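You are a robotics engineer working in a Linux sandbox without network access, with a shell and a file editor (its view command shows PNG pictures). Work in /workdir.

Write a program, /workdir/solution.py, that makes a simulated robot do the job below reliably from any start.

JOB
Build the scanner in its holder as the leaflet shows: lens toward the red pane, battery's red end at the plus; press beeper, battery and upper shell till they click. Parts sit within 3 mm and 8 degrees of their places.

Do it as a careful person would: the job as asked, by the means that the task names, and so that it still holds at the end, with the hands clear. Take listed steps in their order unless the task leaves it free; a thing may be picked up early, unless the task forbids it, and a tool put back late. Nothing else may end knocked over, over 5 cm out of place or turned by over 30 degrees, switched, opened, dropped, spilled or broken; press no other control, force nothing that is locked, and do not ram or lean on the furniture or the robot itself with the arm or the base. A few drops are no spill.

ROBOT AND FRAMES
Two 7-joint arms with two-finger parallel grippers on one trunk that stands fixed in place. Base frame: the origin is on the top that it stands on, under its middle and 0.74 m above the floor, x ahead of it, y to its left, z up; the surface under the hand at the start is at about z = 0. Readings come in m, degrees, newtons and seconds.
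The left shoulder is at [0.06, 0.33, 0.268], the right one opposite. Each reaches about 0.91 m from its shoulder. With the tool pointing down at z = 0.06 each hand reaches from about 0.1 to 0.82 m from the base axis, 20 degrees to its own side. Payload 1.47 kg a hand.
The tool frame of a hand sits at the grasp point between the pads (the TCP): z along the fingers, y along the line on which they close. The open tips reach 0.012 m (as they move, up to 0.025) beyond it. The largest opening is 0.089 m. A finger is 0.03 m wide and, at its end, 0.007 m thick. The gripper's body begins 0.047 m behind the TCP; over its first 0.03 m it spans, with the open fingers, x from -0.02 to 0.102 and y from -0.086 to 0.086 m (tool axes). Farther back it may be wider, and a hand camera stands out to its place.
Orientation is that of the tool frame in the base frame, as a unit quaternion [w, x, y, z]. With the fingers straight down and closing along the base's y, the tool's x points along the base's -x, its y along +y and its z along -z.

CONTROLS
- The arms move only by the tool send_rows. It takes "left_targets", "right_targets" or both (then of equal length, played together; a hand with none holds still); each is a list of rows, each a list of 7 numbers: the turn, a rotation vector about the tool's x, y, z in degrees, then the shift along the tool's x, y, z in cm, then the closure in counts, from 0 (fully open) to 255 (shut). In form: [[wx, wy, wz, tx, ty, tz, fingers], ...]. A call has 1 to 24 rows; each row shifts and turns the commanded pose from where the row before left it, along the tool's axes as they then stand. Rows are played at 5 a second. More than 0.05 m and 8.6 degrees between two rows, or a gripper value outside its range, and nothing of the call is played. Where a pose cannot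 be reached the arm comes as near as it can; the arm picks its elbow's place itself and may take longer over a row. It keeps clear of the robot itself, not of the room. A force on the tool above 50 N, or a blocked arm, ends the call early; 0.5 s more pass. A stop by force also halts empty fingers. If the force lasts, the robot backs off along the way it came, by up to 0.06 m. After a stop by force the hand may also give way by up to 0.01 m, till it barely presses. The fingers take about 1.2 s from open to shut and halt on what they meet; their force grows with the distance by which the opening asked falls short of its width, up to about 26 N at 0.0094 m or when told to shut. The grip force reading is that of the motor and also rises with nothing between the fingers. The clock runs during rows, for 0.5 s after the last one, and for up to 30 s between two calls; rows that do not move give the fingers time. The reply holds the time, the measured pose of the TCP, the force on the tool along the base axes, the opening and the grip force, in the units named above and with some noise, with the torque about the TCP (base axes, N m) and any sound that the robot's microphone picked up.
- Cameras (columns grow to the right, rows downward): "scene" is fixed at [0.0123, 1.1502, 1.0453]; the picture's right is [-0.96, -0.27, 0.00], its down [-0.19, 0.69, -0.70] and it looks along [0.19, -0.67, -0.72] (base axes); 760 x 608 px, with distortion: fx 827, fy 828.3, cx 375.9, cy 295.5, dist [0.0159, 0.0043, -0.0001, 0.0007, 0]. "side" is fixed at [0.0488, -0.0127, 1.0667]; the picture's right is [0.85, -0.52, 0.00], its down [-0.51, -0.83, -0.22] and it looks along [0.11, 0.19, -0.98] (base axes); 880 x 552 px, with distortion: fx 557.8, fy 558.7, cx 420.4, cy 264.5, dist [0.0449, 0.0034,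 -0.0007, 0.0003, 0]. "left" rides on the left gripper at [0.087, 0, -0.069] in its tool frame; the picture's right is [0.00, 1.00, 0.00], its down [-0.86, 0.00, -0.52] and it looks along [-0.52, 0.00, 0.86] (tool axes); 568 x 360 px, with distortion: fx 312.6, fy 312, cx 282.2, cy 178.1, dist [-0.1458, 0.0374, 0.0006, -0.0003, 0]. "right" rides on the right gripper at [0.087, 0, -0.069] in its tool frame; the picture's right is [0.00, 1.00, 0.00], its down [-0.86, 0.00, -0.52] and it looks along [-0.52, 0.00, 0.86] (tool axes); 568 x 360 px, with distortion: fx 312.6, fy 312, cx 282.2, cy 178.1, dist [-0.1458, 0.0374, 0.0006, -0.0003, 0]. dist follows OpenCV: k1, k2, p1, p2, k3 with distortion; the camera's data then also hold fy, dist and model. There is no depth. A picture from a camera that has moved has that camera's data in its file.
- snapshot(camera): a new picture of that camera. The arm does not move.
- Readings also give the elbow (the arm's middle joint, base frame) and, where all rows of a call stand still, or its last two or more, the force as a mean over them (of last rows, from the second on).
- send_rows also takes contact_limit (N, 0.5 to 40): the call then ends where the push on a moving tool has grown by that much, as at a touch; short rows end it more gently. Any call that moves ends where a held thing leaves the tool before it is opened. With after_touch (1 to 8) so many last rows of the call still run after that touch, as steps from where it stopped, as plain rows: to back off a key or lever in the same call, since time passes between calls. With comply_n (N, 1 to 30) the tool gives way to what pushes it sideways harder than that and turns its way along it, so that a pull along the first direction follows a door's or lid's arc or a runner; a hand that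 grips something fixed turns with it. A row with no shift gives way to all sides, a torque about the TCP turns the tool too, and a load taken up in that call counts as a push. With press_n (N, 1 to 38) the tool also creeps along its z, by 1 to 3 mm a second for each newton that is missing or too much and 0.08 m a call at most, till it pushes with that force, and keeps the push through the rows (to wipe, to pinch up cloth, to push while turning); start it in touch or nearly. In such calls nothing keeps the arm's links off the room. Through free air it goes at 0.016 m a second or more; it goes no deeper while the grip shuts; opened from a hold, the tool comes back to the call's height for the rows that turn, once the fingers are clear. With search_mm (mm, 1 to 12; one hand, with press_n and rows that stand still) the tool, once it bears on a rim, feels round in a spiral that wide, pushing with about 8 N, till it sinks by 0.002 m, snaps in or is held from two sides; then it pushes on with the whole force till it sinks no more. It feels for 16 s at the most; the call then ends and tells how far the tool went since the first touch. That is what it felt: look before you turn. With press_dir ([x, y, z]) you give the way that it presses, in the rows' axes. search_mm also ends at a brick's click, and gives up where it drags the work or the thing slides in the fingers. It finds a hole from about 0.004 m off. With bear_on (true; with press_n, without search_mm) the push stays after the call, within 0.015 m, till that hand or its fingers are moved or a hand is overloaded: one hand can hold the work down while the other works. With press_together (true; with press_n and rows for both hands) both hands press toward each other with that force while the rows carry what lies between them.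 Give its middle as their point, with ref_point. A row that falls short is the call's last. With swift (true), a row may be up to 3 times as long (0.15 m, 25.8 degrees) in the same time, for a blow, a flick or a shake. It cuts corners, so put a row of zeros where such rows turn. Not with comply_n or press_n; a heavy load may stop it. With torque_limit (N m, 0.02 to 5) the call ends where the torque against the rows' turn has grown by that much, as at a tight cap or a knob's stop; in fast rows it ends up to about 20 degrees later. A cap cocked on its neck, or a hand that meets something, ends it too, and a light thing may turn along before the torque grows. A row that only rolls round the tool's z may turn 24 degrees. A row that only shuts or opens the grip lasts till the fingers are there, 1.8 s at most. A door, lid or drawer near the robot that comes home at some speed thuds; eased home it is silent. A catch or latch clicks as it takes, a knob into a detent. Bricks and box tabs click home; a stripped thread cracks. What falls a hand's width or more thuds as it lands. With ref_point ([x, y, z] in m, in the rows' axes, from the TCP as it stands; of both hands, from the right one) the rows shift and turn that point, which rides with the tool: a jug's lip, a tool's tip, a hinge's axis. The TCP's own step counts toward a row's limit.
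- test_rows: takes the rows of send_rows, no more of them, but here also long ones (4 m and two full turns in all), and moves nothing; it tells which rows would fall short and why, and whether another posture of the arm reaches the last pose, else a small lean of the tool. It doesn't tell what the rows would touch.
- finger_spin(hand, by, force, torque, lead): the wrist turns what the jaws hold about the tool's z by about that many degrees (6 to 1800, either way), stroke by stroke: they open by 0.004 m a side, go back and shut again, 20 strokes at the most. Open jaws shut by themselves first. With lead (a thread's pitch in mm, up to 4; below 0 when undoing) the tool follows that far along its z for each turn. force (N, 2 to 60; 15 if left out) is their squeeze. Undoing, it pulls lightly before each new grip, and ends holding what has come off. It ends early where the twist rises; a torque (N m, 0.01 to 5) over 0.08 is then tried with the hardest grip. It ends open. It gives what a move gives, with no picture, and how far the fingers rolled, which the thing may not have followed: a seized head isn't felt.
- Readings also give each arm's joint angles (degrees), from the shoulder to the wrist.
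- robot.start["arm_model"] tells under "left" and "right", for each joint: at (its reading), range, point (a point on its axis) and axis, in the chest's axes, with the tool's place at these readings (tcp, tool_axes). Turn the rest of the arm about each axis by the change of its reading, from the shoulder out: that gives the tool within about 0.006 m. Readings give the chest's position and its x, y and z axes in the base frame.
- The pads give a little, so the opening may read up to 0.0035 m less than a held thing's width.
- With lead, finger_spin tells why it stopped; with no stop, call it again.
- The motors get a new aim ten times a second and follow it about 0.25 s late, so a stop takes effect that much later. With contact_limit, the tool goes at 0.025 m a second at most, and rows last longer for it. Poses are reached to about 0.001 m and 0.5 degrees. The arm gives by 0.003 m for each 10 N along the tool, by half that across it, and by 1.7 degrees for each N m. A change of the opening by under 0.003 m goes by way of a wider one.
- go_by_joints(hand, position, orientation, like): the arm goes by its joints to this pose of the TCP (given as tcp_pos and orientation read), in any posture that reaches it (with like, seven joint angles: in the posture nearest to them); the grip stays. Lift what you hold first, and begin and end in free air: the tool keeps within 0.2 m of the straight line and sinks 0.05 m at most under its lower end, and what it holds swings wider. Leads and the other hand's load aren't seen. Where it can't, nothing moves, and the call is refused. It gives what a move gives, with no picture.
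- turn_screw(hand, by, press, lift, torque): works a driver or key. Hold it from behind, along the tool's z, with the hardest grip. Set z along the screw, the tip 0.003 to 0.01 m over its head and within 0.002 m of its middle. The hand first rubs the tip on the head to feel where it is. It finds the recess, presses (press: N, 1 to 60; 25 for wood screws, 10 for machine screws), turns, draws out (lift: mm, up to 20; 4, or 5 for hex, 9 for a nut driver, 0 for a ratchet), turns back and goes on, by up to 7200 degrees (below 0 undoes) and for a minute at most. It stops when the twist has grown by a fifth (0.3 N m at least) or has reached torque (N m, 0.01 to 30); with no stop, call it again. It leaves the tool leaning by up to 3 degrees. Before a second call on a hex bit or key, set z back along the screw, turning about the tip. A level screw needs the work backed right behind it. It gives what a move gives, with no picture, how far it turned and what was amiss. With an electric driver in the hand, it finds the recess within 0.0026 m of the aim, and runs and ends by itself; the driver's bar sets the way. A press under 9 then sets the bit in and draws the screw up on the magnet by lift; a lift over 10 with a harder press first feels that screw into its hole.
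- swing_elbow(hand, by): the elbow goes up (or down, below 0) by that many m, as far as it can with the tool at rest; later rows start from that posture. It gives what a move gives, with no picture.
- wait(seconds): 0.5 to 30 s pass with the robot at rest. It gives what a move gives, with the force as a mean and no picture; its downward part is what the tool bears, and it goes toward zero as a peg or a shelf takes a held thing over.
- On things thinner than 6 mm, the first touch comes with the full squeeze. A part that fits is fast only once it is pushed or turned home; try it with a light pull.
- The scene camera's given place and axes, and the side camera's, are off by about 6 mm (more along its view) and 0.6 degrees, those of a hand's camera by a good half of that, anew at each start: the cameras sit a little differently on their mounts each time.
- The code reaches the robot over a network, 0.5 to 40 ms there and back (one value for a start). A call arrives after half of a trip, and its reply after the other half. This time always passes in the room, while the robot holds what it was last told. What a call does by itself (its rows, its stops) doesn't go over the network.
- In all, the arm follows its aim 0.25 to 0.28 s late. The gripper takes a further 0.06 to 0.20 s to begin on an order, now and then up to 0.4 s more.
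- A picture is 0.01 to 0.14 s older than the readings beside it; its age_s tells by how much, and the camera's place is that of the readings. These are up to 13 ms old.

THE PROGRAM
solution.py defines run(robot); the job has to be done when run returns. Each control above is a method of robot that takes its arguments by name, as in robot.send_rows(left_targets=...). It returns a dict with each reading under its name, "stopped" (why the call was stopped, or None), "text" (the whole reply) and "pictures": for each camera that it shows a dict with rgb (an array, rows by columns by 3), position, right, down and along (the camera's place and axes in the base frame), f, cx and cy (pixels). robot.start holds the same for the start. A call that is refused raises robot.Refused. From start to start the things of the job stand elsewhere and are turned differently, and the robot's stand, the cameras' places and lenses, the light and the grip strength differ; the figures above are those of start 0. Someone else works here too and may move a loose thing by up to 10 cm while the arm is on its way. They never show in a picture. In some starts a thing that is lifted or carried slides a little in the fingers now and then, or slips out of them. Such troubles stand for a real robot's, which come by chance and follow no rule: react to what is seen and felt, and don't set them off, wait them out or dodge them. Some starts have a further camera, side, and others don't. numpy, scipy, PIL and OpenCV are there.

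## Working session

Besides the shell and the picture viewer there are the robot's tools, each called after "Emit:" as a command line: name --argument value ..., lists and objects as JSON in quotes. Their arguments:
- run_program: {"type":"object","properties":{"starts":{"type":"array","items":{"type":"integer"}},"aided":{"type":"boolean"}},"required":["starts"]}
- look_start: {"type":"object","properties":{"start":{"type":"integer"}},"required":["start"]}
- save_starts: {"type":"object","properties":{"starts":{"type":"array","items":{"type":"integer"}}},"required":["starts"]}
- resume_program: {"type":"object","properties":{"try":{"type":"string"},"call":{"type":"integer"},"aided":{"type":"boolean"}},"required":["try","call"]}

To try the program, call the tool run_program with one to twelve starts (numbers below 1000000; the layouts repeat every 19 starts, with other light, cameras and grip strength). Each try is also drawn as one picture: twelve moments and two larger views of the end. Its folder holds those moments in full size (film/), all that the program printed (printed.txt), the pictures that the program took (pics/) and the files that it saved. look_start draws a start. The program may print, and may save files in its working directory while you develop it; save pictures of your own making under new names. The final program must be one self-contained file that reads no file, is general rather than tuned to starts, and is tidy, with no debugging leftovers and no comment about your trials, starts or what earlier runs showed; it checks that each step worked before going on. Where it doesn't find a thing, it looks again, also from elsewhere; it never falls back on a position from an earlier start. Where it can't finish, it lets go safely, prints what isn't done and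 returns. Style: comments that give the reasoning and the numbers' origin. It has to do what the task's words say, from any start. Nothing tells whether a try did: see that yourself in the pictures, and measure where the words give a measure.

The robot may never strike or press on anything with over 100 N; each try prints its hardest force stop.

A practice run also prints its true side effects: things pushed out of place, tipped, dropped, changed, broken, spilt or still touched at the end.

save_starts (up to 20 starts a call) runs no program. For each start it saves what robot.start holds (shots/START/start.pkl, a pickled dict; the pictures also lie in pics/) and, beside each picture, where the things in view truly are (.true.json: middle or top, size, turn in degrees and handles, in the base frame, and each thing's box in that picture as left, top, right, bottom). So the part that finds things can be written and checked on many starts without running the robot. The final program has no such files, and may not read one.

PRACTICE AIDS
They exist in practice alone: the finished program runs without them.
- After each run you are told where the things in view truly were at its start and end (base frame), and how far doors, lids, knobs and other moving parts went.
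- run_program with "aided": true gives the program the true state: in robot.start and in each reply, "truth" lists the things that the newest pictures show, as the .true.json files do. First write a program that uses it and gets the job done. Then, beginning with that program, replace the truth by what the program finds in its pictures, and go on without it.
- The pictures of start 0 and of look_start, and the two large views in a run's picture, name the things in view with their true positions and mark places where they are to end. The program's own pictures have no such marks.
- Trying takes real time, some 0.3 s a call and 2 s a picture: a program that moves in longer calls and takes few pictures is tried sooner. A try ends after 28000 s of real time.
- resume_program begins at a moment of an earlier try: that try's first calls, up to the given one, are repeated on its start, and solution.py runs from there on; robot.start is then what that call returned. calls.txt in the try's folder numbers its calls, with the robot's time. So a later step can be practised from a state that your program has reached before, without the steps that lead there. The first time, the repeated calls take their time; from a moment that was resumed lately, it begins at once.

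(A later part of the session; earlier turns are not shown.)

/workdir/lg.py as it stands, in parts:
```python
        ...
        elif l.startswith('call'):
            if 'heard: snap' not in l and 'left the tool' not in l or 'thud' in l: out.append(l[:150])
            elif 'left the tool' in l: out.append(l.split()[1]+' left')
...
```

Emit:
run_program --starts '[41,42,45,46,47,48,49,50]' --aided true

```text
start 41: the program ran to its end; ended at 2109 s after 1257 calls; force stops 3, the hardest at 50 N; side effects: none; picture: runs/035_start41/film.png
truly, at the start (base frame, m): lower scanner shell middle [0.393, 0.109, 0.011], turned 86.0 degrees; red scanner pane middle [0.301, -0.217, 0.02], turned -74.0 degrees; green lamp lens middle [0.344, -0.205, 0.02], turned -74.0 degrees; charging contact plate middle [0.387, -0.193, 0.02], turned -74.0 degrees; scan engine middle [0.485, -0.127, 0.011], turned 106.0 degrees; green circuit board middle [0.21, -0.426, 0.009], turned 28.0 degrees; white trigger switch middle [0.197, -0.252, 0.011], turned -33.0 degrees; orange trigger middle [0.182, -0.171, 0.011], turned 176.0 degrees; black beeper middle [0.213, -0.305, 0.008], turned 95.0 degrees; blue battery middle [0.358, -0.256, 0.017], turned -74.0 degrees; upper scanner shell middle [0.211, 0.312, 0.009], turned 7.0 degrees; small parts rack middle [0.351, -0.229, 0.008], turned -74.0 degrees; leaflet middle [0.615, -0.026, 0.133], turned -91.0 degrees
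truly, at the end (base frame, m): lower scanner shell middle [0.306, -0.05, 0.023], turned -90.0 degrees; red scanner pane middle [0.371, -0.007, 0.029], turned -15.0 degrees; green lamp lens middle [0.374, -0.069, 0.029], turned 75.0 degrees; charging contact plate middle [0.223, -0.07, 0.029], turned -90.0 degrees; scan engine middle [0.366, -0.026, 0.028], turned -105.0 degrees; green circuit board middle [0.356, -0.068, 0.03], turned -105.0 degrees; white trigger switch middle [0.319, -0.07, 0.028], turned 90.0 degrees; orange trigger middle [0.319, -0.051, 0.028], turned -90.0 degrees; black beeper middle [0.352, -0.076, 0.03], turned 62.0 degrees; blue battery middle [0.269, -0.07, 0.03], turned -90.0 degrees; upper scanner shell middle [0.306, -0.05, 0.038], turned -90.0 degrees; small parts rack middle [0.35, -0.228, 0.008], turned -75.0 degrees
Trying again: the lower shell slipped out of the fingers.
Trying again: the circuit board slipped out of the fingers.
Trying again: the beeper slipped out of the fingers.
Trying again: the trigger switch slipped out of the fingers.
The scanner is built.
END clock cpu 529

start 42: the program ran to its end; ended at 787 s after 512 calls; force stops 0; side effects: none; picture: runs/035_start42/film.png
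truly, at the start (base frame, m): lower scanner shell middle [0.396, 0.206, 0.011], turned 43.0 degrees; red scanner pane middle [0.268, -0.075, 0.02], turned -94.0 degrees; green lamp lens middle [0.313, -0.078, 0.02], turned -94.0 degrees; charging contact plate middle [0.357, -0.08, 0.02], turned -94.0 degrees; scan engine middle [0.141, -0.017, 0.011], turned 156.0 degrees; green circuit board middle [0.289, -0.271, 0.009], turned 171.0 degrees; white trigger switch middle [0.31, -0.319, 0.011], turned -104.0 degrees; orange trigger middle [0.458, -0.25, 0.011], turned -93.0 degrees; black beeper middle [0.161, -0.201, 0.008], turned -22.0 degrees; blue battery middle [0.309, -0.131, 0.017], turned -94.0 degrees; upper scanner shell middle [0.462, 0.436, 0.009], turned -145.0 degrees; leaflet middle [0.604, 0.07, 0.133], turned -90.0 degrees; small parts rack middle [0.311, -0.102, 0.008], turned -94.0 degrees
truly, at the end (base frame, m): lower scanner shell middle [0.306, 0.049, 0.023], turned -90.0 degrees; red scanner pane middle [0.371, 0.092, 0.029], turned 165.0 degrees; green lamp lens middle [0.374, 0.031, 0.029], turned -105.0 degrees; charging contact plate middle [0.223, 0.03, 0.029], turned 90.0 degrees; scan engine middle [0.366, 0.073, 0.028], turned -105.0 degrees; green circuit board middle [0.355, 0.032, 0.03], turned -105.0 degrees; white trigger switch middle [0.318, 0.03, 0.028], turned -90.0 degrees; orange trigger middle [0.319, 0.049, 0.028], turned -90.0 degrees; black beeper middle [0.351, 0.024, 0.03], turned 82.0 degrees; blue battery middle [0.269, 0.03, 0.029], turned -90.0 degrees; upper scanner shell middle [0.306, 0.049, 0.038], turned -90.0 degrees
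Trying again: the trigger slipped out of the fingers.
The scanner is built.
END clock cpu 105

start 45: the program ran to its end; ended at 681 s after 453 calls; force stops 0; side effects: none; picture: runs/035_start45/film.png
truly, at the start (base frame, m): lower scanner shell middle [0.37, 0.196, 0.011], turned 36.0 degrees; red scanner pane middle [0.258, -0.164, 0.02], turned -75.0 degrees; green lamp lens middle [0.301, -0.152, 0.02], turned -75.0 degrees; charging contact plate middle [0.345, -0.14, 0.02], turned -75.0 degrees; scan engine middle [0.274, -0.281, 0.011], turned 49.0 degrees; green circuit board middle [0.059, -0.144, 0.009], turned -162.0 degrees; white trigger switch middle [0.446, -0.105, 0.011], turned -159.0 degrees; orange trigger middle [0.169, 0.08, 0.011], turned 126.0 degrees; black beeper middle [0.164, -0.309, 0.008], turned -80.0 degrees; blue battery middle [0.315, -0.204, 0.017], turned -75.0 degrees; upper scanner shell middle [0.364, 0.485, 0.009], turned -1.0 degrees; small parts rack middle [0.308, -0.176, 0.008], turned -75.0 degrees; leaflet middle [0.588, -0.028, 0.133], turned -88.0 degrees
truly, at the end (base frame, m): lower scanner shell middle [0.306, 0.05, 0.023], turned -90.0 degrees; red scanner pane middle [0.371, 0.093, 0.029], turned 165.0 degrees; green lamp lens middle [0.374, 0.032, 0.029], turned -104.0 degrees; charging contact plate middle [0.223, 0.03, 0.029], turned 89.0 degrees; scan engine middle [0.365, 0.074, 0.028], turned -104.0 degrees; green circuit board middle [0.355, 0.033, 0.03], turned -105.0 degrees; white trigger switch middle [0.318, 0.03, 0.028], turned -90.0 degrees; orange trigger middle [0.318, 0.05, 0.028], turned -89.0 degrees; black beeper middle [0.35, 0.025, 0.03], turned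 -147.0 degrees; blue battery middle [0.269, 0.03, 0.029], turned -89.0 degrees; upper scanner shell middle [0.306, 0.05, 0.038], turned -89.0 degrees; small parts rack middle [0.307, -0.175, 0.008], turned -75.0 degrees
Trying again: the left arm was stopped on its way.
The scanner is built.
END clock cpu 88

start 46: the program ran to its end; ended at 678 s after 455 calls; force stops 0; side effects: none; picture: runs/035_start46/film.png
truly, at the start (base frame, m): lower scanner shell middle [0.336, 0.22, 0.011], turned 96.0 degrees; red scanner pane middle [0.307, -0.155, 0.02], turned -89.0 degrees; green lamp lens middle [0.352, -0.155, 0.02], turned -89.0 degrees; charging contact plate middle [0.397, -0.154, 0.02], turned -89.0 degrees; scan engine middle [0.385, -0.071, 0.011], turned 154.0 degrees; green circuit board middle [0.132, -0.035, 0.009], turned -167.0 degrees; white trigger switch middle [0.555, -0.321, 0.011], turned -167.0 degrees; orange trigger middle [0.472, -0.048, 0.011], turned -118.0 degrees; black beeper middle [0.109, -0.229, 0.008], turned -112.0 degrees; blue battery middle [0.353, -0.208, 0.017], turned -89.0 degrees; upper scanner shell middle [0.321, 0.413, 0.009], turned 147.0 degrees; leaflet middle [0.604, 0.07, 0.133], turned -90.0 degrees; small parts rack middle [0.353, -0.18, 0.008], turned -89.0 degrees
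truly, at the end (base frame, m): lower scanner shell middle [0.306, 0.05, 0.023], turned -90.0 degrees; red scanner pane middle [0.371, 0.092, 0.029], turned 164.0 degrees; green lamp lens middle [0.373, 0.031, 0.029], turned -104.0 degrees; charging contact plate middle [0.223, 0.03, 0.029], turned 89.0 degrees; scan engine middle [0.366, 0.073, 0.028], turned -105.0 degrees; green circuit board middle [0.355, 0.033, 0.03], turned -105.0 degrees; white trigger switch middle [0.318, 0.03, 0.028], turned -90.0 degrees; orange trigger middle [0.318, 0.049, 0.028], turned -90.0 degrees; black beeper middle [0.35, 0.025, 0.03], turned 92.0 degrees; blue battery middle [0.268, 0.03, 0.03], turned -91.0 degrees; upper scanner shell middle [0.306, 0.05, 0.038], turned -90.0 degrees; small parts rack middle [0.353, -0.179, 0.008], turned -89.0 degrees
The scanner is built.
END clock cpu 77

start 47: the program ran to its end; ended at 897 s after 604 calls; force stops 0; side effects: none; picture: runs/035_start47/film.png
truly, at the start (base frame, m): lower scanner shell middle [0.285, 0.113, 0.011], turned -59.0 degrees; red scanner pane middle [0.211, -0.255, 0.02], turned -107.0 degrees; green lamp lens middle [0.254, -0.269, 0.02], turned -107.0 degrees; charging contact plate middle [0.297, -0.282, 0.02], turned -107.0 degrees; scan engine middle [0.379, -0.315, 0.011], turned 115.0 degrees; green circuit board middle [0.373, -0.388, 0.009], turned -172.0 degrees; white trigger switch middle [0.446, -0.262, 0.011], turned 61.0 degrees; orange trigger middle [0.318, -0.172, 0.011], turned -134.0 degrees; black beeper middle [0.141, -0.175, 0.008], turned -88.0 degrees; blue battery middle [0.238, -0.32, 0.017], turned -107.0 degrees; upper scanner shell middle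 [0.392, 0.315, 0.009], turned 119.0 degrees; leaflet middle [0.58, -0.008, 0.133], turned -89.0 degrees; small parts rack middle [0.247, -0.292, 0.008], turned -107.0 degrees
truly, at the end (base frame, m): lower scanner shell middle [0.306, -0.05, 0.023], turned -90.0 degrees; red scanner pane middle [0.372, -0.007, 0.029], turned -15.0 degrees; green lamp lens middle [0.374, -0.068, 0.029], turned -105.0 degrees; charging contact plate middle [0.223, -0.069, 0.029], turned 90.0 degrees; scan engine middle [0.367, -0.026, 0.028], turned -105.0 degrees; green circuit board middle [0.356, -0.066, 0.03], turned -105.0 degrees; white trigger switch middle [0.319, -0.069, 0.028], turned 90.0 degrees; orange trigger middle [0.319, -0.05, 0.028], turned -91.0 degrees; black beeper middle [0.351, -0.074, 0.03], turned 40.0 degrees; blue battery middle [0.269, -0.07, 0.029], turned -89.0 degrees; upper scanner shell middle [0.306, -0.05, 0.038], turned -90.0 degrees; small parts rack middle [0.247, -0.291, 0.008], turned -107.0 degrees
Trying again: the trigger switch slipped out of the fingers.
Trying again: the fingers did not get a proper hold of the battery.
Trying again: the battery did not click.
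The scanner is built.
END clock cpu 117

start 48: the program ran to its end; ended at 635 s after 447 calls; force stops 0; side effects: none; picture: runs/035_start48/film.png
truly, at the start (base frame, m): lower scanner shell middle [0.251, 0.294, 0.011], turned -95.0 degrees; red scanner pane middle [0.234, -0.173, 0.02], turned -73.0 degrees; green lamp lens middle [0.277, -0.16, 0.02], turned -73.0 degrees; charging contact plate middle [0.32, -0.147, 0.02], turned -73.0 degrees; scan engine middle [0.348, -0.069, 0.011], turned -176.0 degrees; green circuit board middle [0.054, -0.249, 0.009], turned 17.0 degrees; white trigger switch middle [0.403, -0.142, 0.011], turned 96.0 degrees; orange trigger middle [0.233, -0.064, 0.011], turned 44.0 degrees; black beeper middle [0.339, -0.331, 0.008], turned -127.0 degrees; blue battery middle [0.293, -0.211, 0.017], turned -73.0 degrees; upper scanner shell middle [0.283, 0.485, 0.009], turned -111.0 degrees; leaflet middle [0.535, 0.089, 0.133], turned -90.0 degrees; small parts rack middle [0.284, -0.184, 0.008], turned -73.0 degrees
truly, at the end (base frame, m): lower scanner shell middle [0.256, 0.05, 0.023], turned -90.0 degrees; red scanner pane middle [0.321, 0.092, 0.029], turned 164.0 degrees; green lamp lens middle [0.324, 0.031, 0.029], turned 75.0 degrees; charging contact plate middle [0.173, 0.03, 0.029], turned -90.0 degrees; scan engine middle [0.316, 0.073, 0.028], turned -106.0 degrees; green circuit board middle [0.305, 0.032, 0.03], turned -105.0 degrees; white trigger switch middle [0.268, 0.03, 0.028], turned 89.0 degrees; orange trigger middle [0.268, 0.05, 0.028], turned -91.0 degrees; blue battery middle [0.219, 0.03, 0.029], turned -92.0 degrees; upper scanner shell middle [0.256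, 0.05, 0.038], turned -90.0 degrees; small parts rack middle [0.285, -0.185, 0.008], turned -73.0 degrees
Trying again: the right arm cannot reach down there.
The scanner is built.
END clock cpu 74

start 49: the program ran to its end; ended at 620 s after 441 calls; force stops 0; side effects: none; picture: runs/035_start49/film.png
truly, at the start (base frame, m): lower scanner shell middle [0.181, 0.174, 0.011], turned -168.0 degrees; red scanner pane middle [0.184, -0.145, 0.02], turned -87.0 degrees; green lamp lens middle [0.229, -0.143, 0.02], turned -87.0 degrees; charging contact plate middle [0.274, -0.141, 0.02], turned -87.0 degrees; scan engine middle [0.084, -0.003, 0.011], turned -144.0 degrees; green circuit board middle [0.27, -0.294, 0.009], turned 98.0 degrees; white trigger switch middle [0.231, -0.373, 0.011], turned -38.0 degrees; orange trigger middle [0.055, -0.117, 0.011], turned 52.0 degrees; black beeper middle [0.088, -0.042, 0.008], turned 164.0 degrees; blue battery middle [0.232, -0.197, 0.017], turned -87.0 degrees; upper scanner shell middle [0.308, 0.417, 0.009], turned -76.0 degrees; leaflet middle [0.511, -0.056, 0.133], turned -100.0 degrees; small parts rack middle [0.23, -0.168, 0.008], turned -87.0 degrees
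truly, at the end (base frame, m): lower scanner shell middle [0.256, 0.0, 0.023], turned -90.0 degrees; red scanner pane middle [0.321, 0.042, 0.029], turned 165.0 degrees; green lamp lens middle [0.324, -0.019, 0.029], turned -105.0 degrees; charging contact plate middle [0.173, -0.02, 0.029], turned -90.0 degrees; scan engine middle [0.316, 0.024, 0.028], turned -105.0 degrees; green circuit board middle [0.306, -0.017, 0.03], turned -105.0 degrees; white trigger switch middle [0.268, -0.02, 0.028], turned -90.0 degrees; orange trigger middle [0.268, -0.001, 0.028], turned -90.0 degrees; black beeper middle [0.302, -0.026, 0.03], turned 56.0 degrees; blue battery middle [0.219, -0.021, 0.029], turned -89.0 degrees; upper scanner shell middle [0.256, 0.0, 0.038], turned -90.0 degrees; small parts rack middle [0.23, -0.168, 0.008], turned -87.0 degrees
The scanner is built.
END clock cpu 75

start 50: the program ran to its end; ended at 636 s after 445 calls; force stops 0; side effects: none; picture: runs/035_start50/film.png
truly, at the start (base frame, m): lower scanner shell middle [0.33, 0.281, 0.011], turned -81.0 degrees; red scanner pane middle [0.274, -0.075, 0.02], turned -100.0 degrees; green lamp lens middle [0.319, -0.082, 0.02], turned -100.0 degrees; charging contact plate middle [0.363, -0.09, 0.02], turned -100.0 degrees; scan engine middle [0.113, -0.005, 0.011], turned 52.0 degrees; green circuit board middle [0.284, -0.382, 0.009], turned 162.0 degrees; white trigger switch middle [0.147, -0.107, 0.011], turned 51.0 degrees; orange trigger middle [0.025, -0.238, 0.011], turned -158.0 degrees; black beeper middle [0.167, -0.197, 0.008], turned 90.0 degrees; blue battery middle [0.31, -0.135, 0.017], turned -100.0 degrees; upper scanner shell middle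 [0.346, 0.486, 0.009], turned -107.0 degrees; leaflet middle [0.601, 0.062, 0.133], turned -89.0 degrees; small parts rack middle [0.314, -0.107, 0.008], turned -100.0 degrees
truly, at the end (base frame, m): lower scanner shell middle [0.306, 0.05, 0.023], turned -90.0 degrees; red scanner pane middle [0.371, 0.092, 0.029], turned -15.0 degrees; green lamp lens middle [0.374, 0.032, 0.029], turned -105.0 degrees; charging contact plate middle [0.223, 0.03, 0.029], turned -90.0 degrees; scan engine middle [0.366, 0.074, 0.028], turned -105.0 degrees; green circuit board middle [0.355, 0.033, 0.03], turned -105.0 degrees; white trigger switch middle [0.318, 0.029, 0.028], turned -90.0 degrees; orange trigger middle [0.318, 0.05, 0.028], turned -90.0 degrees; black beeper middle [0.351, 0.024, 0.03], turned 151.0 degrees; blue battery middle [0.269, 0.03, 0.03], turned -90.0 degrees; upper scanner shell middle [0.306, 0.05, 0.038], turned -90.0 degrees
The scanner is built.
END clock cpu 68
```

```bash
cd /workdir; ls runs/035_start41 | grep -v "pkl\|\.pk$"; sed -i "s/if 'heard: snap' not in l and 'left the tool' not in l or 'thud' in l/if 'it sank and bears' in l or 'since the first touch' in l: pass\n            elif 'heard: snap' not in l and 'left the tool' not in l or 'thud' in l/" lg.py; python3 lg.py 035_start4[2-9] 035_start50 | cut -c1-800; python3 lg.py 035_start41 | tr '|' '\n' | cut -c1-200
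```

```text
calls.txt
film
film.png
log.txt
pics
printed.txt
solution.py
## 035_start42
  scan engine call 78: probes 0 confirm 0.05 -0.33 <err [ -7.37 -70.51 0.05] yaw -10.0 tilt 0> | moved | search scan engine at [148.79 54.12 10.65] views 4 1.49 [149.06 52.65 -0. ] yaw 164.6 tilt 0.0 <err [ 1.3 -0.42 0.05] yaw 0.6 tilt
  beeper call 223: probes 0 relay | moved | hold 0.56 slide -0.3 w 10.9 true [-0.27 0.07 0.56] tilt 0
  trigger switch call 271: probes 0 hold 0.54 slide -1.6 w 9.0 true [-1.12 -0.18 0.28] tilt 0
  trigger call 299: probes 1 Trying again: the trigger slipped out of the fingers. | search trigger at [ 471.5 -290.5 7. ] views 4 1.60 [ 476.54 -280.9 8.4 ] yaw -113.7 tilt 90.0 <err [ 0.11 0.03 -0.45] yaw -22.7 ti | relay | moved
  upper shell call 437: probes 2 hold 0.53 slide 1.6 w 36.0 true [-0.84 0.12 1.3 ] tilt 2 | The scanner is built.
## 035_start45
  scan engine call 79: probes 0 hold 0.76 slide 3.0 w 20.6 true [-0.29 0.5 3.55] tilt 0
  circuit board call 162: probes 0 REFUSED | Trying again: the left arm was stopped on its way.
  beeper call 197: probes 0 relay | moved | search beeper at [ 163.5 -308. 3.5] views 2 1.74 [ 164.01 -308.99 -0. ] yaw -23.2 tilt 0.0 <err [0.01 0.01 0.05] yaw -3.2 tilt 0> | relay | moved | hold 0.65 slide 1.8 w 10.8 true [-1.08 -0.21 0.7 ] tilt 1
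  trigger call 289: probes 0 hold 0.72 slide 1.9 w 22.3 true [-0.64 0.1 2.2 ] tilt 2
  upper shell call 381: probes 3 hold 0.56 slide 0.5 w 36.1 true [0.31 0.31 0.18] tilt 0 | The scanner is built.
## 035_start46
  beeper call 196: probes 0 relay | moved
  trigger switch call 244: probes 0 hold 0.61 slide -1.6 w 8.7 true [-0.89 0.01 0.5 ] tilt 0
  battery call 300: probes 0 325 left
  upper shell call 367: probes 9 hold 0.57 slide 0.0 w 36.2 true [-0.97 -0.02 -0.3 ] tilt 0 | hold 0.58 slide 0.2 w 36.2 true [-0.94 -0.19 -0.44] tilt 0 | The scanner is built.
## 035_start47
  : probes 0 REFUSED
  beeper call 203: probes 0 confirm 0.06 -0.38 <err [ 16.46 -87.45 0.05] yaw 7.0 tilt 0> | moved | REFUSED | search beeper at [125. -87.5 3.5] views 4 1.98 [124.53 -86.86 -0. ] yaw 31.5 tilt 0.0 <err [-0.47 0.14 0.05] yaw 3.5 tilt 0> | 262 left
  trigger switch call 271: probes 0 call 283 go_by_joints stopped (left hand): the held thing left the tool; the commanded pose is now the measured one ['heard: thud'] | Trying again: the trigger switch slipped out of the fingers. | search trigger switch at [ 419. -224. 3.5] views 4 1.66 [ 419.14 -225.36 -0. ] yaw 11.4 tilt 0.0 <err [ 0.14 -0.36 -0.5 ] yaw 0.4 
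  battery call 363: probes 1 Trying again: the fingers did not get a proper hold of the battery. | search battery at [ 216. -311.5 14. ] views 4 1.76 [ 238.34 -318.87 8. ] yaw -107.2 tilt 0.0 <err [ 0.34 0.13 -0. ] yaw -0.2 tilt  | Trying again: the battery did not click. | search battery at [247.5 -70. 24.5] views 4 1.78 [269.06 -69.18 24.23] yaw -90.0 tilt 1.2 <err [ 0.24 -0.18 -0.78] yaw 0.0 tilt 7> | relay | moved | 486 left
  upper shell call 527: probes 1 The scanner is built.
## 035_start48
  : probes 0 REFUSED
  lamp lens call 139: probes 1 hold 0.71 slide -1.5 w 13.9 true [-1.71 0.06 0.11] tilt 3
  circuit board call 169: probes 0 relay | BARRED right hand would fall short: row 6, 7, 8 (row 6: the arm would meet the robot's body; short by 0.005 m and 0.0 degrees; no  | Trying again: the right arm cannot reach down there. | relay | moved
  trigger switch call 252: probes 0 hold 0.77 slide -1.6 w 9.3 true [-0.25 0.76 0.5 ] tilt 0
  upper shell call 375: probes 1 The scanner is built.
## 035_start49
  : probes 0 REFUSED | REFUSED
  scan engine call 85: probes 0 relay | moved
  trigger switch call 249: probes 0 hold 0.82 slide -0.2 w 9.3 true [ 0.52 0.81 -0.69] tilt 4
  battery call 308: probes 0 332 left
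  upper shell call 369: probes 1 The scanner is built.
## 035_start50
  trigger call 263: probes 0 relay | moved
  battery call 310: probes 0 335 left
  upper shell call 375: probes 1 hold 0.60 slide 7.9 w 36.0 true [-0.65 -0.29 2.69] tilt 5 | The scanner is built.
## 035_start41
  : probes 0 REFUSED
  lower shell call 54: probes 0 67 left 
 Trying again: the lower shell slipped out of the fingers. 
 search lower shell at [340.64 45.89 23.92] views 4 0.87 [311.03 13.72 12. ] yaw -15.5 tilt 0.0 <err [ 0.85 -5.18 -4. ] yaw 0.5 til 
 search lower shell at [308.75 -25.86 31.89] views 4 0.90 [306.07 13.92 14.69] yaw -20.9 tilt 14.1 <err [-2.98 -2.52 -1.65] yaw -4. 
 call 106 go_by_joints stopped (right hand): the force on the tool passed its limit at 50 N (the readings are from after the stop); t [] 
 call 108 go_by_joints stopped (right hand): the force on the tool passed its limit at 50 N (the readings are from after the stop); t [] 
 look 1 of 3 
 stock lower shell 1.14 [305.01 27.76 0. ] yaw -20.7 tilt 0.0 <err [ -5.16 8.88 -16. ] yaw -4.7 tilt 10> 
 search lower shell at [304.84 27.88 11. ] views 4 1.34 [310.48 17.4 16.52] yaw -17.1 tilt 10.6 <err [-0.12 0.49 0.31] yaw -1.1 til 
 relay 
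 call 139 send_rows ['stops so far: 2, the hardest at 50 N'] 
 call 140 send_rows ['stops so far: 2, the hardest at 50 N'] 
 call 142 send_rows ['stops so far: 2, the hardest at 50 N'] 
 call 143 send_rows ['stops so far: 2, the hardest at 50 N'] 
 call 144 send_rows ['stops so far: 2, the hardest at 50 N'] 
 call 145 send_rows ['stops so far: 2, the hardest at 50 N'] 
 call 147 send_rows ['stops so far: 2, the hardest at 50 N'] 
 call 149 send_rows ['stops so far: 2, the hardest at 50 N'] 
 call 150 send_rows stopped in row 20 (left hand): the force on the tool changed by as much as was asked; the commanded pose now l ['stops so far: 2, t 
 call 151 send_rows ['stops so far: 2, the hardest at 50 N'] 
 call 152 send_rows ['stops so far: 2, the hardest at 50 N'] 
 moved 
 call 155 send_rows ['stops so far: 2, the hardest at 50 N'] 
 call 156 send_rows ['stops so far: 2, the hardest at 50 N'] 
 call 158 send_rows ['stops so far: 2, the hardest at 50 N'] 
 call 159 send_rows ['stops so far: 2, the hardest at 50 N'] 
 call 160 send_rows ['stops so far: 2, the hardest at 50 N'] 
 call 161 send_rows ['stops so far: 2, the hardest at 50 N'] 
 call 163 send_rows ['stops so far: 2, the hardest at 50 N'] 
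 call 165 send_rows ['stops so far: 2, the hardest at 50 N'] 
 call 167 send_rows ['stops so far: 2, the hardest at 50 N'] 
 call 168 send_rows ['stops so far: 2, the hardest at 50 N'] 
 call 169 send_rows stopped in row 9 (left hand): the force on the tool changed by as much as was asked; the commanded pose now li ['stops so far: 2, t 
 call 170 send_rows ['stops so far: 2, the hardest at 50 N'] 
 call 171 send_rows stopped in row 3 (left hand): the force on the tool changed by as much as was asked; the commanded pose now li ['stops so far: 2, t 
 call 172 send_rows ['stops so far: 2, the hardest at 50 N'] 
 call 173 send_rows ['stops so far: 2, the hardest at 50 N'] 
 call 174 send_rows ['stops so far: 2, the hardest at 50 N'] 
 call 176 send_rows ['stops so far: 2, the hardest at 50 N']
  scan engine call 181: probes 0 call 184 send_rows ['stops so far: 2, the hardest at 50 N'] 
 call 185 send_rows ['stops so far: 2, the hardest at 50 N'] 
 call 187 send_rows ['stops so far: 2, the hardest at 50 N'] 
 call 188 send_rows ['stops so far: 2, the hardest at 50 N'] 
 call 189 send_rows ['stops so far: 2, the hardest at 50 N'] 
 call 190 send_rows ['stops so far: 2, the hardest at 50 N'] 
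 call 192 send_rows ['stops so far: 2, the hardest at 50 N'] 
 call 194 send_rows ['stops so far: 2, the hardest at 50 N'] 
 call 196 send_rows ['stops so far: 2, the hardest at 50 N'] 
 call 197 send_rows ['stops so far: 2, the hardest at 50 N'] 
 call 198 send_rows stopped in row 11 (left hand): the force on the tool changed by as much as was asked; the commanded pose now l ['stops so far: 2, t 
 call 199 send_rows stopped in row 4 (left hand): the force on the tool changed by as much as was asked; the commanded pose now li ['stops so far: 2, t 
 call 200 send_rows ['stops so far: 2, the hardest at 50 N'] 
 call 201 send_rows ['stops so far: 2, the hardest at 50 N'] 
 call 202 send_rows ['stops so far: 2, the hardest at 50 N'] 
 call 204 send_rows ['stops so far: 2, the hardest at 50 N']
  red pane call 209: probes 0 call 212 send_rows ['stops so far: 2, the hardest at 50 N'] 
 call 213 send_rows ['stops so far: 2, the hardest at 50 N'] 
 call 215 send_rows ['stops so far: 2, the hardest at 50 N'] 
 call 216 send_rows ['stops so far: 2, the hardest at 50 N'] 
 call 217 send_rows ['stops so far: 2, the hardest at 50 N'] 
 call 218 send_rows ['stops so far: 2, the hardest at 50 N'] 
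 call 219 send_rows ['stops so far: 2, the hardest at 50 N'] 
 call 221 send_rows ['stops so far: 2, the hardest at 50 N'] 
 call 223 send_rows ['stops so far: 2, the hardest at 50 N'] 
 hold 0.90 slide 1.7 w 30.0 true [-1. -0.2 2.62] tilt 0 
 call 225 send_rows ['stops so far: 2, the hardest at 50 N'] 
 call 226 send_rows stopped in row 11 (left hand): the force on the tool changed by as much as was asked; the commanded pose now l ['stops so far: 2, t 
 call 227 send_rows stopped in row 4 (left hand): the force on the tool changed by as much as was asked; the commanded pose now li ['stops so far: 2, t 
 call 228 send_rows ['stops so far: 2, the hardest at 50 N'] 
 call 229 send_rows ['stops so far: 2, the hardest at 50 N'] 
 call 230 send_rows ['stops so far: 2, the hardest at 50 N'] 
 call 232 send_rows ['stops so far: 2, the hardest at 50 N']
  lamp lens call 237: probes 0 call 240 send_rows ['stops so far: 2, the hardest at 50 N'] 
 call 241 send_rows ['stops so far: 2, the hardest at 50 N'] 
 call 243 send_rows ['stops so far: 2, the hardest at 50 N'] 
 call 244 send_rows ['stops so far: 2, the hardest at 50 N'] 
 call 245 send_rows ['stops so far: 2, the hardest at 50 N'] 
 call 246 send_rows ['stops so far: 2, the hardest at 50 N'] 
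 call 248 send_rows ['stops so far: 2, the hardest at 50 N'] 
 call 250 send_rows ['stops so far: 2, the hardest at 50 N'] 
 call 252 send_rows ['stops so far: 2, the hardest at 50 N'] 
 call 253 send_rows ['stops so far: 2, the hardest at 50 N'] 
 call 254 send_rows stopped in row 11 (left hand): the force on the tool changed by as much as was asked; the commanded pose now l ['stops so far: 2, t 
 call 255 send_rows stopped in row 5 (left hand): the force on the tool changed by as much as was asked; the commanded pose now li ['stops so far: 2, t 
 call 256 send_rows ['stops so far: 2, the hardest at 50 N'] 
 call 257 send_rows ['stops so far: 2, the hardest at 50 N'] 
 call 258 send_rows ['stops so far: 2, the hardest at 50 N'] 
 call 260 send_rows ['stops so far: 2, the hardest at 50 N']
  circuit board call 265: probes 1 call 270 send_rows ['stops so far: 2, the hardest at 50 N'] 
 call 271 send_rows ['stops so far: 2, the hardest at 50 N'] 
 call 273 send_rows ['stops so far: 2, the hardest at 50 N'] 
 call 274 send_rows ['stops so far: 2, the hardest at 50 N'] 
 call 275 send_rows ['stops so far: 2, the hardest at 50 N'] 
 call 276 send_rows ['stops so far: 2, the hardest at 50 N'] 
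 call 278 send_rows ['stops so far: 2, the hardest at 50 N'] 
 call 279 go_by_joints stopped (right hand): the held thing left the tool; the commanded pose is now the measured one ['heard: thud'] 
 call 280 wait ['stops so far: 2, the hardest at 50 N'] 
 Trying again: the circuit board slipped out of the fingers. 
 call 281 send_rows ['stops so far: 2, the hardest at 50 N'] 
 REFUSED 
 call 298 send_rows ['stops so far: 2, the hardest at 50 N'] 
 call 299 send_rows ['stops so far: 2, the hardest at 50 N'] 
 call 300 send_rows ['stops so far: 2, the hardest at 50 N'] 
 call 301 send_rows ['stops so far: 2, the hardest at 50 N'] 
 search circuit board at [ 282.5 -364. 7. ] views 4 1.03 [ 287.11 -343.54 15.25] yaw -86.7 tilt 150.8 <err [0.24 1.32 0.83] yaw -17 
 REFUSED 
 call 315 send_rows ['stops so far: 2, the hardest at 50 N'] 
 call 316 send_rows ['stops so far: 2, the hardest at 50 N'] 
 call 317 send_rows ['stops so far: 2, the hardest at 50 N'] 
 search circuit board at [ 289.5 -329. 7. ] views 4 0.97 [ 287.2 -343.53 15.49] yaw -85.5 tilt 151.2 <err [0.38 1.38 1.04] yaw -176 
 REFUSED 
 call 327 send_rows ['stops so far: 2, the hardest at 50 N'] 
 call 328 send_rows ['stops so far: 2, the hardest at 50 N'] 
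 search circuit board at [ -43. -143.5 35. ] views 4 0.19 [ -51.75 -110.85 80.3 ] yaw -104.4 tilt 170.6 <err [-339.55 239.29 64.92] 
 stock circuit board 0.63 [171.41 643.16 -0. ] yaw 132.2 tilt 0.0 <err [-115.59 992.16 1.5 ] yaw 41.2 tilt 150> 
 search circuit board at [-43. 276.5 52.5] views 2 0.26 [-16.28 278.03 47.71] yaw 2.8 tilt 42.3 <err [-297.6 626.37 47. ] yaw -88.2 
 search circuit board at [ -43. -276.5 52.5] views 2 0.19 [ -9.23 -259.81 46.44] yaw -41.3 tilt 41.8 <err [-291.97 85.44 45.77] yaw 
 REFUSED 
 call 371 send_rows ['stops so far: 2, the hardest at 50 N'] 
 call 372 send_rows ['stops so far: 2, the hardest at 50 N'] 
 search circuit board at [ -43. -161. 52.5] views 4 0.21 [ -55.03 -135.79 81.24] yaw -115.9 tilt 166.8 <err [-343.92 213.67 65.96]  
 REFUSED 
 call 377 send_rows ['stops so far: 2, the hardest at 50 N'] 
 call 378 send_rows ['stops so far: 2, the hardest at 50 N'] 
 search circuit board at [-43. 171.5 52.5] views 4 0.17 [-55.78 151.34 81.83] yaw 75.6 tilt 167.9 <err [-344.54 500.58 66.52] yaw - 
 relay 
 call 391 send_rows ['stops so far: 2, the hardest at 50 N'] 
 call 392 send_rows ['stops so far: 2, the hardest at 50 N'] 
 call 394 send_rows ['stops so far: 2, the hardest at 50 N'] 
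 call 395 send_rows ['stops so far: 2, the hardest at 50 N'] 
 call 396 send_rows ['stops so far: 2, the hardest at 50 N'] 
 call 397 send_rows ['stops so far: 2, the hardest at 50 N'] 
 call 399 send_rows ['stops so far: 2, the hardest at 50 N'] 
 call 402 send_rows ['stops so far: 2, the hardest at 50 N'] 
 call 403 send_rows stopped in row 18 (right hand): the force on the tool changed by as much as was asked; the commanded pose now ['stops so far: 2, th 
 call 404 send_rows ['stops so far: 2, the hardest at 50 N'] 
 call 405 send_rows ['stops so far: 2, the hardest at 50 N'] 
 moved 
 relay 
 confirm 0.18 0.00 <err [-3.2 9.11 18.6 ] yaw -170.5 tilt 150> 
 moved 
 call 409 send_rows ['stops so far: 2, the hardest at 50 N'] 
 search circuit board at [ 398. -385. 7.] views 4 1.04 [ 384.94 -369.17 15.26] yaw -57.7 tilt 151.1 <err [0.06 1.31 0.82] yaw -177. 
 search circuit board at [ 524. -105. 7.] views 3 0.27 [ 519.15 -115.3 14.35] yaw 74.2 tilt 53.5 <err [138.98 258.93 12.4 ] yaw -45 
 call 434 go_by_joints stopped (right hand): the force on the tool passed its limit at 50 N (the readings are from after the stop); t [] 
 look 1 of 2 
 stock circuit board 0.50 [ 190.17 -245.18 -0. ] yaw 147.0 tilt 0.0 <err [-196.83 128.82 1.5 ] yaw 27.0 tilt 150> 
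 search circuit board at [ -29. -553. 56.] views 4 0.17 [ -59.02 -560.08 66.07] yaw 149.9 tilt 146.6 <err [-441.67 -184.39 51.97] y 
 REFUSED 
 call 471 send_rows ['stops so far: 3, the hardest at 50 N'] 
< truncated lines 200-320 >
... N'] 
 call 819 send_rows ['stops so far: 3, the hardest at 50 N'] 
 call 821 send_rows ['stops so far: 3, the hardest at 50 N'] 
 call 822 send_rows ['stops so far: 3, the hardest at 50 N'] 
 call 823 send_rows ['stops so far: 3, the hardest at 50 N'] 
 call 824 send_rows ['stops so far: 3, the hardest at 50 N'] 
 call 826 send_rows ['stops so far: 3, the hardest at 50 N'] 
 call 828 send_rows ['stops so far: 3, the hardest at 50 N'] 
 hold 0.71 slide 3.8 w 13.8 true [-0.31 0.23 3.55] tilt 1 
 call 830 send_rows ['stops so far: 3, the hardest at 50 N'] 
 call 831 send_rows ['stops so far: 3, the hardest at 50 N'] 
 call 832 send_rows stopped in row 8 (right hand): the force on the tool changed by as much as was asked; the commanded pose now l ['stops so far: 3, t 
 call 834 send_rows stopped in row 4 (right hand): the force on the tool changed by as much as was asked; the commanded pose now l ['stops so far: 3, t 
 call 835 send_rows ['stops so far: 3, the hardest at 50 N'] 
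 call 836 send_rows ['stops so far: 3, the hardest at 50 N'] 
 call 837 send_rows ['stops so far: 3, the hardest at 50 N'] 
 call 839 send_rows ['stops so far: 3, the hardest at 50 N']
  beeper call 844: probes 0 relay 
 call 849 send_rows ['stops so far: 3, the hardest at 50 N'] 
 call 850 send_rows ['stops so far: 3, the hardest at 50 N'] 
 call 852 send_rows ['stops so far: 3, the hardest at 50 N'] 
 call 853 send_rows ['stops so far: 3, the hardest at 50 N'] 
 call 854 send_rows ['stops so far: 3, the hardest at 50 N'] 
 call 855 send_rows ['stops so far: 3, the hardest at 50 N'] 
 call 857 send_rows ['stops so far: 3, the hardest at 50 N'] 
 call 858 go_by_joints stopped (left hand): the held thing left the tool; the commanded pose is now the measured one ['heard: thud'] 
 call 859 wait ['stops so far: 3, the hardest at 50 N'] 
 Trying again: the beeper slipped out of the fingers. 
 call 860 send_rows ['stops so far: 3, the hardest at 50 N'] 
 search beeper at [ 268.5 -140. 3.5] views 4 1.49 [ 272.37 -132.3 5.45] yaw 68.7 tilt 90.0 <err [ 0.44 1.2 -0.55] yaw 0.7 tilt 90> 
 relay 
 call 887 send_rows ['stops so far: 3, the hardest at 50 N'] 
 call 888 send_rows ['stops so far: 3, the hardest at 50 N'] 
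 call 890 send_rows ['stops so far: 3, the hardest at 50 N'] 
 call 891 send_rows ['stops so far: 3, the hardest at 50 N'] 
 call 892 send_rows ['stops so far: 3, the hardest at 50 N'] 
 call 893 send_rows ['stops so far: 3, the hardest at 50 N'] 
 call 895 send_rows ['stops so far: 3, the hardest at 50 N'] 
 call 897 send_rows ['stops so far: 3, the hardest at 50 N'] 
 call 898 send_rows stopped in row 19 (left hand): the force on the tool changed by as much as was asked; the commanded pose now l ['stops so far: 3, t 
 call 899 send_rows ['stops so far: 3, the hardest at 50 N'] 
 call 900 send_rows ['stops so far: 3, the hardest at 50 N'] 
 moved 
 relay 
 call 903 send_rows ['stops so far: 3, the hardest at 50 N'] 
 call 904 send_rows ['stops so far: 3, the hardest at 50 N'] 
 call 906 send_rows ['stops so far: 3, the hardest at 50 N'] 
 call 907 send_rows ['stops so far: 3, the hardest at 50 N'] 
 call 908 send_rows ['stops so far: 3, the hardest at 50 N'] 
 call 909 send_rows ['stops so far: 3, the hardest at 50 N'] 
 call 910 send_rows ['stops so far: 3, the hardest at 50 N'] 
 call 912 send_rows ['stops so far: 3, the hardest at 50 N'] 
 call 915 send_rows ['stops so far: 3, the hardest at 50 N'] 
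 call 916 send_rows stopped in row 20 (left hand): the force on the tool changed by as much as was asked; the commanded pose now l ['stops so far: 3, t 
 call 917 send_rows ['stops so far: 3, the hardest at 50 N'] 
 call 918 send_rows ['stops so far: 3, the hardest at 50 N'] 
 moved 
 call 921 send_rows ['stops so far: 3, the hardest at 50 N'] 
 call 922 send_rows ['stops so far: 3, the hardest at 50 N'] 
 call 924 send_rows ['stops so far: 3, the hardest at 50 N'] 
 call 925 send_rows ['stops so far: 3, the hardest at 50 N'] 
 call 926 send_rows ['stops so far: 3, the hardest at 50 N'] 
 call 928 send_rows ['stops so far: 3, the hardest at 50 N'] 
 call 930 send_rows ['stops so far: 3, the hardest at 50 N'] 
 call 932 send_rows ['stops so far: 3, the hardest at 50 N'] 
 call 933 send_rows ['stops so far: 3, the hardest at 50 N'] 
 call 935 send_rows ['stops so far: 3, the hardest at 50 N'] 
 call 936 send_rows ['stops so far: 3, the hardest at 50 N'] 
 call 937 send_rows ['stops so far: 3, the hardest at 50 N'] 
 call 938 send_rows ['stops so far: 3, the hardest at 50 N'] 
 call 939 send_rows stopped in row 8 (left hand): the force on the tool changed by as much as was asked; the commanded pose now li ['stops so far: 3, t 
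 call 940 send_rows ['stops so far: 3, the hardest at 50 N'] 
 call 941 send_rows ['stops so far: 3, the hardest at 50 N'] 
 call 943 send_rows ['stops so far: 3, the hardest at 50 N']
  trigger switch call 948: probes 0 relay 
 call 951 send_rows ['stops so far: 3, the hardest at 50 N'] 
 call 952 send_rows ['stops so far: 3, the hardest at 50 N'] 
 call 954 send_rows ['stops so far: 3, the hardest at 50 N'] 
 call 955 send_rows ['stops so far: 3, the hardest at 50 N'] 
 call 956 send_rows ['stops so far: 3, the hardest at 50 N'] 
 call 957 send_rows ['stops so far: 3, the hardest at 50 N'] 
 call 959 send_rows ['stops so far: 3, the hardest at 50 N'] 
 962 left 
 call 963 wait ['stops so far: 3, the hardest at 50 N'] 
 Trying again: the trigger switch slipped out of the fingers. 
 call 964 send_rows ['stops so far: 3, the hardest at 50 N'] 
 call 965 send_rows ['stops so far: 3, the hardest at 50 N'] 
 call 967 send_rows ['stops so far: 3, the hardest at 50 N'] 
 search trigger switch at [ 268.5 -280. 3.5] views 4 1.70 [ 263.98 -265.63 7. ] yaw 16.8 tilt 90.0 <err [ 1.02 0.32 -0. ] yaw 0.8 t 
 relay 
 call 992 send_rows ['stops so far: 3, the hardest at 50 N'] 
 call 993 send_rows ['stops so far: 3, the hardest at 50 N'] 
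 call 995 send_rows ['stops so far: 3, the hardest at 50 N'] 
 call 996 send_rows ['stops so far: 3, the hardest at 50 N'] 
 call 997 send_rows ['stops so far: 3, the hardest at 50 N'] 
 call 998 send_rows ['stops so far: 3, the hardest at 50 N'] 
 call 1000 send_rows ['stops so far: 3, the hardest at 50 N'] 
 call 1004 send_rows ['stops so far: 3, the hardest at 50 N'] 
 call 1005 send_rows stopped in row 19 (right hand): the force on the tool changed by as much as was asked; the commanded pose now ['stops so far: 3, t 
 call 1006 send_rows ['stops so far: 3, the hardest at 50 N'] 
 call 1007 send_rows ['stops so far: 3, the hardest at 50 N'] 
 moved 
 call 1013 send_rows ['stops so far: 3, the hardest at 50 N'] 
 call 1014 send_rows ['stops so far: 3, the hardest at 50 N'] 
 call 1016 send_rows ['stops so far: 3, the hardest at 50 N'] 
 call 1017 send_rows ['stops so far: 3, the hardest at 50 N'] 
 call 1018 send_rows ['stops so far: 3, the hardest at 50 N'] 
 call 1019 send_rows ['stops so far: 3, the hardest at 50 N'] 
 call 1021 send_rows ['stops so far: 3, the hardest at 50 N'] 
 call 1023 send_rows ['stops so far: 3, the hardest at 50 N'] 
 call 1025 send_rows ['stops so far: 3, the hardest at 50 N'] 
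 call 1026 send_rows ['stops so far: 3, the hardest at 50 N'] 
 call 1027 send_rows stopped in row 11 (left hand): the force on the tool changed by as much as was asked; the commanded pose now l ['stops so far: 3,  
 call 1028 send_rows stopped in row 5 (left hand): the force on the tool changed by as much as was asked; the commanded pose now li ['stops so far: 3,  
 call 1029 send_rows ['stops so far: 3, the hardest at 50 N'] 
 call 1030 send_rows ['stops so far: 3, the hardest at 50 N'] 
 call 1031 send_rows ['stops so far: 3, the hardest at 50 N'] 
 call 1033 send_rows ['stops so far: 3, the hardest at 50 N']
  trigger call 1038: probes 0 call 1041 send_rows ['stops so far: 3, the hardest at 50 N'] 
 call 1042 send_rows ['stops so far: 3, the hardest at 50 N'] 
 call 1044 send_rows ['stops so far: 3, the hardest at 50 N'] 
 call 1045 send_rows ['stops so far: 3, the hardest at 50 N'] 
 call 1046 send_rows ['stops so far: 3, the hardest at 50 N'] 
 call 1047 send_rows ['stops so far: 3, the hardest at 50 N'] 
 call 1049 send_rows ['stops so far: 3, the hardest at 50 N'] 
 call 1051 send_rows ['stops so far: 3, the hardest at 50 N'] 
 call 1053 send_rows ['stops so far: 3, the hardest at 50 N'] 
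 call 1054 send_rows ['stops so far: 3, the hardest at 50 N'] 
 call 1055 send_rows stopped in row 7 (left hand): the force on the tool changed by as much as was asked; the commanded pose now li ['stops so far: 3,  
 call 1056 send_rows ['stops so far: 3, the hardest at 50 N'] 
 call 1057 send_rows stopped in row 4 (left hand): the force on the tool changed by as much as was asked; the commanded pose now li ['stops so far: 3,  
 call 1058 send_rows ['stops so far: 3, the hardest at 50 N'] 
 call 1059 send_rows ['stops so far: 3, the hardest at 50 N'] 
 call 1060 send_rows ['stops so far: 3, the hardest at 50 N'] 
 call 1062 send_rows ['stops so far: 3, the hardest at 50 N']
  battery call 1067: probes 0 call 1070 send_rows ['stops so far: 3, the hardest at 50 N'] 
 call 1071 send_rows ['stops so far: 3, the hardest at 50 N'] 
 call 1073 send_rows ['stops so far: 3, the hardest at 50 N'] 
 call 1074 send_rows ['stops so far: 3, the hardest at 50 N'] 
 call 1075 send_rows ['stops so far: 3, the hardest at 50 N'] 
 call 1076 send_rows ['stops so far: 3, the hardest at 50 N'] 
 call 1078 send_rows ['stops so far: 3, the hardest at 50 N'] 
 call 1080 send_rows ['stops so far: 3, the hardest at 50 N'] 
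 call 1082 send_rows ['stops so far: 3, the hardest at 50 N'] 
 call 1083 send_rows ['stops so far: 3, the hardest at 50 N'] 
 call 1084 send_rows stopped in row 9 (left hand): the force on the tool changed by as much as was asked; the commanded pose now li ['stops so far: 3,  
 call 1085 send_rows stopped in row 6 (left hand): the force on the tool changed by as much as was asked; the commanded pose now li ['stops so far: 3,  
 call 1086 send_rows ['stops so far: 3, the hardest at 50 N'] 
 call 1087 send_rows ['stops so far: 3, the hardest at 50 N'] 
 call 1088 send_rows ['stops so far: 3, the hardest at 50 N'] 
 call 1089 send_rows ['stops so far: 3, the hardest at 50 N'] 
 call 1090 send_rows stopped in row 7 (left hand): the force on the tool changed by as much as was asked; the commanded pose now li ['stops so far: 3,  
 1092 left 
 call 1093 send_rows ['stops so far: 3, the hardest at 50 N'] 
 call 1094 send_rows ['stops so far: 3, the hardest at 50 N'] 
 call 1096 send_rows ['stops so far: 3, the hardest at 50 N']
  contact plate call 1101: probes 0 call 1104 send_rows ['stops so far: 3, the hardest at 50 N'] 
 call 1105 send_rows ['stops so far: 3, the hardest at 50 N'] 
 call 1107 send_rows ['stops so far: 3, the hardest at 50 N'] 
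 call 1108 send_rows ['stops so far: 3, the hardest at 50 N'] 
 call 1109 send_rows ['stops so far: 3, the hardest at 50 N'] 
 call 1110 send_rows ['stops so far: 3, the hardest at 50 N'] 
 call 1112 send_rows ['stops so far: 3, the hardest at 50 N'] 
 call 1114 send_rows ['stops so far: 3, the hardest at 50 N'] 
 call 1116 send_rows ['stops so far: 3, the hardest at 50 N'] 
 call 1117 send_rows ['stops so far: 3, the hardest at 50 N'] 
 call 1118 send_rows ['stops so far: 3, the hardest at 50 N'] 
 call 1119 send_rows stopped in row 4 (left hand): the force on the tool changed by as much as was asked; the commanded pose now li ['stops so far: 3,  
 call 1120 send_rows ['stops so far: 3, the hardest at 50 N'] 
 call 1121 send_rows ['stops so far: 3, the hardest at 50 N'] 
 call 1122 send_rows ['stops so far: 3, the hardest at 50 N'] 
 call 1124 send_rows ['stops so far: 3, the hardest at 50 N']
  upper shell call 1129: probes 3 relay 
 call 1135 send_rows ['stops so far: 3, the hardest at 50 N'] 
 call 1136 send_rows ['stops so far: 3, the hardest at 50 N'] 
 call 1138 send_rows ['stops so far: 3, the hardest at 50 N'] 
 call 1139 send_rows ['stops so far: 3, the hardest at 50 N'] 
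 call 1140 send_rows ['stops so far: 3, the hardest at 50 N'] 
 call 1141 send_rows ['stops so far: 3, the hardest at 50 N'] 
 call 1143 send_rows ['stops so far: 3, the hardest at 50 N'] 
 call 1145 send_rows ['stops so far: 3, the hardest at 50 N'] 
 call 1146 send_rows stopped in row 20 (right hand): the force on the tool changed by as much as was asked; the commanded pose now ['stops so far: 3, t 
 call 1147 send_rows ['stops so far: 3, the hardest at 50 N'] 
 call 1148 send_rows ['stops so far: 3, the hardest at 50 N'] 
 moved 
 call 1151 send_rows ['stops so far: 3, the hardest at 50 N'] 
 call 1152 send_rows ['stops so far: 3, the hardest at 50 N'] 
 call 1154 send_rows ['stops so far: 3, the hardest at 50 N'] 
 call 1155 send_rows ['stops so far: 3, the hardest at 50 N'] 
 call 1156 send_rows ['stops so far: 3, the hardest at 50 N'] 
 call 1158 send_rows ['stops so far: 3, the hardest at 50 N'] 
 call 1160 send_rows ['stops so far: 3, the hardest at 50 N'] 
 call 1162 send_rows ['stops so far: 3, the hardest at 50 N'] 
 call 1163 send_rows ['stops so far: 3, the hardest at 50 N'] 
 call 1164 send_rows stopped in row 6 (right hand): the force on the tool changed by as much as was asked; the commanded pose now l ['stops so far: 3,  
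 call 1165 send_rows ['stops so far: 3, the hardest at 50 N'] 
 call 1166 send_rows ['stops so far: 3, the hardest at 50 N'] 
 call 1167 send_rows ['stops so far: 3, the hardest at 50 N'] 
 call 1168 send_rows ['stops so far: 3, the hardest at 50 N'] 
 call 1169 send_rows ['stops so far: 3, the hardest at 50 N'] 
 call 1170 send_rows ['stops so far: 3, the hardest at 50 N'] 
 call 1171 send_rows ['stops so far: 3, the hardest at 50 N'] 
 call 1173 send_rows ['stops so far: 3, the hardest at 50 N'] 
 call 1174 send_rows ['stops so far: 3, the hardest at 50 N'] 
 call 1175 send_rows ['stops so far: 3, the hardest at 50 N'] 
 call 1176 send_rows stopped in row 7 (right hand): the force on the tool changed by as much as was asked; the commanded pose now l ['stops so far: 3,  
 call 1177 send_rows ['stops so far: 3, the hardest at 50 N'] 
 call 1178 send_rows ['stops so far: 3, the hardest at 50 N'] 
 call 1179 send_rows ['stops so far: 3, the hardest at 50 N'] 
 call 1180 send_rows stopped in row 7 (right hand): the force on the tool changed by as much as was asked; the commanded pose now l ['stops so far: 3,  
 call 1181 send_rows ['stops so far: 3, the hardest at 50 N'] 
 call 1182 send_rows ['stops so far: 3, the hardest at 50 N'] 
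 call 1183 send_rows ['stops so far: 3, the hardest at 50 N'] 
 call 1184 send_rows stopped in row 8 (right hand): the force on the tool changed by as much as was asked; the commanded pose now l ['stops so far: 3,  
 call 1185 send_rows ['stops so far: 3, the hardest at 50 N'] 
 call 1186 send_rows ['stops so far: 3, the hardest at 50 N'] 
 call 1188 send_rows ['stops so far: 3, the hardest at 50 N'] 
 The scanner is built.
```

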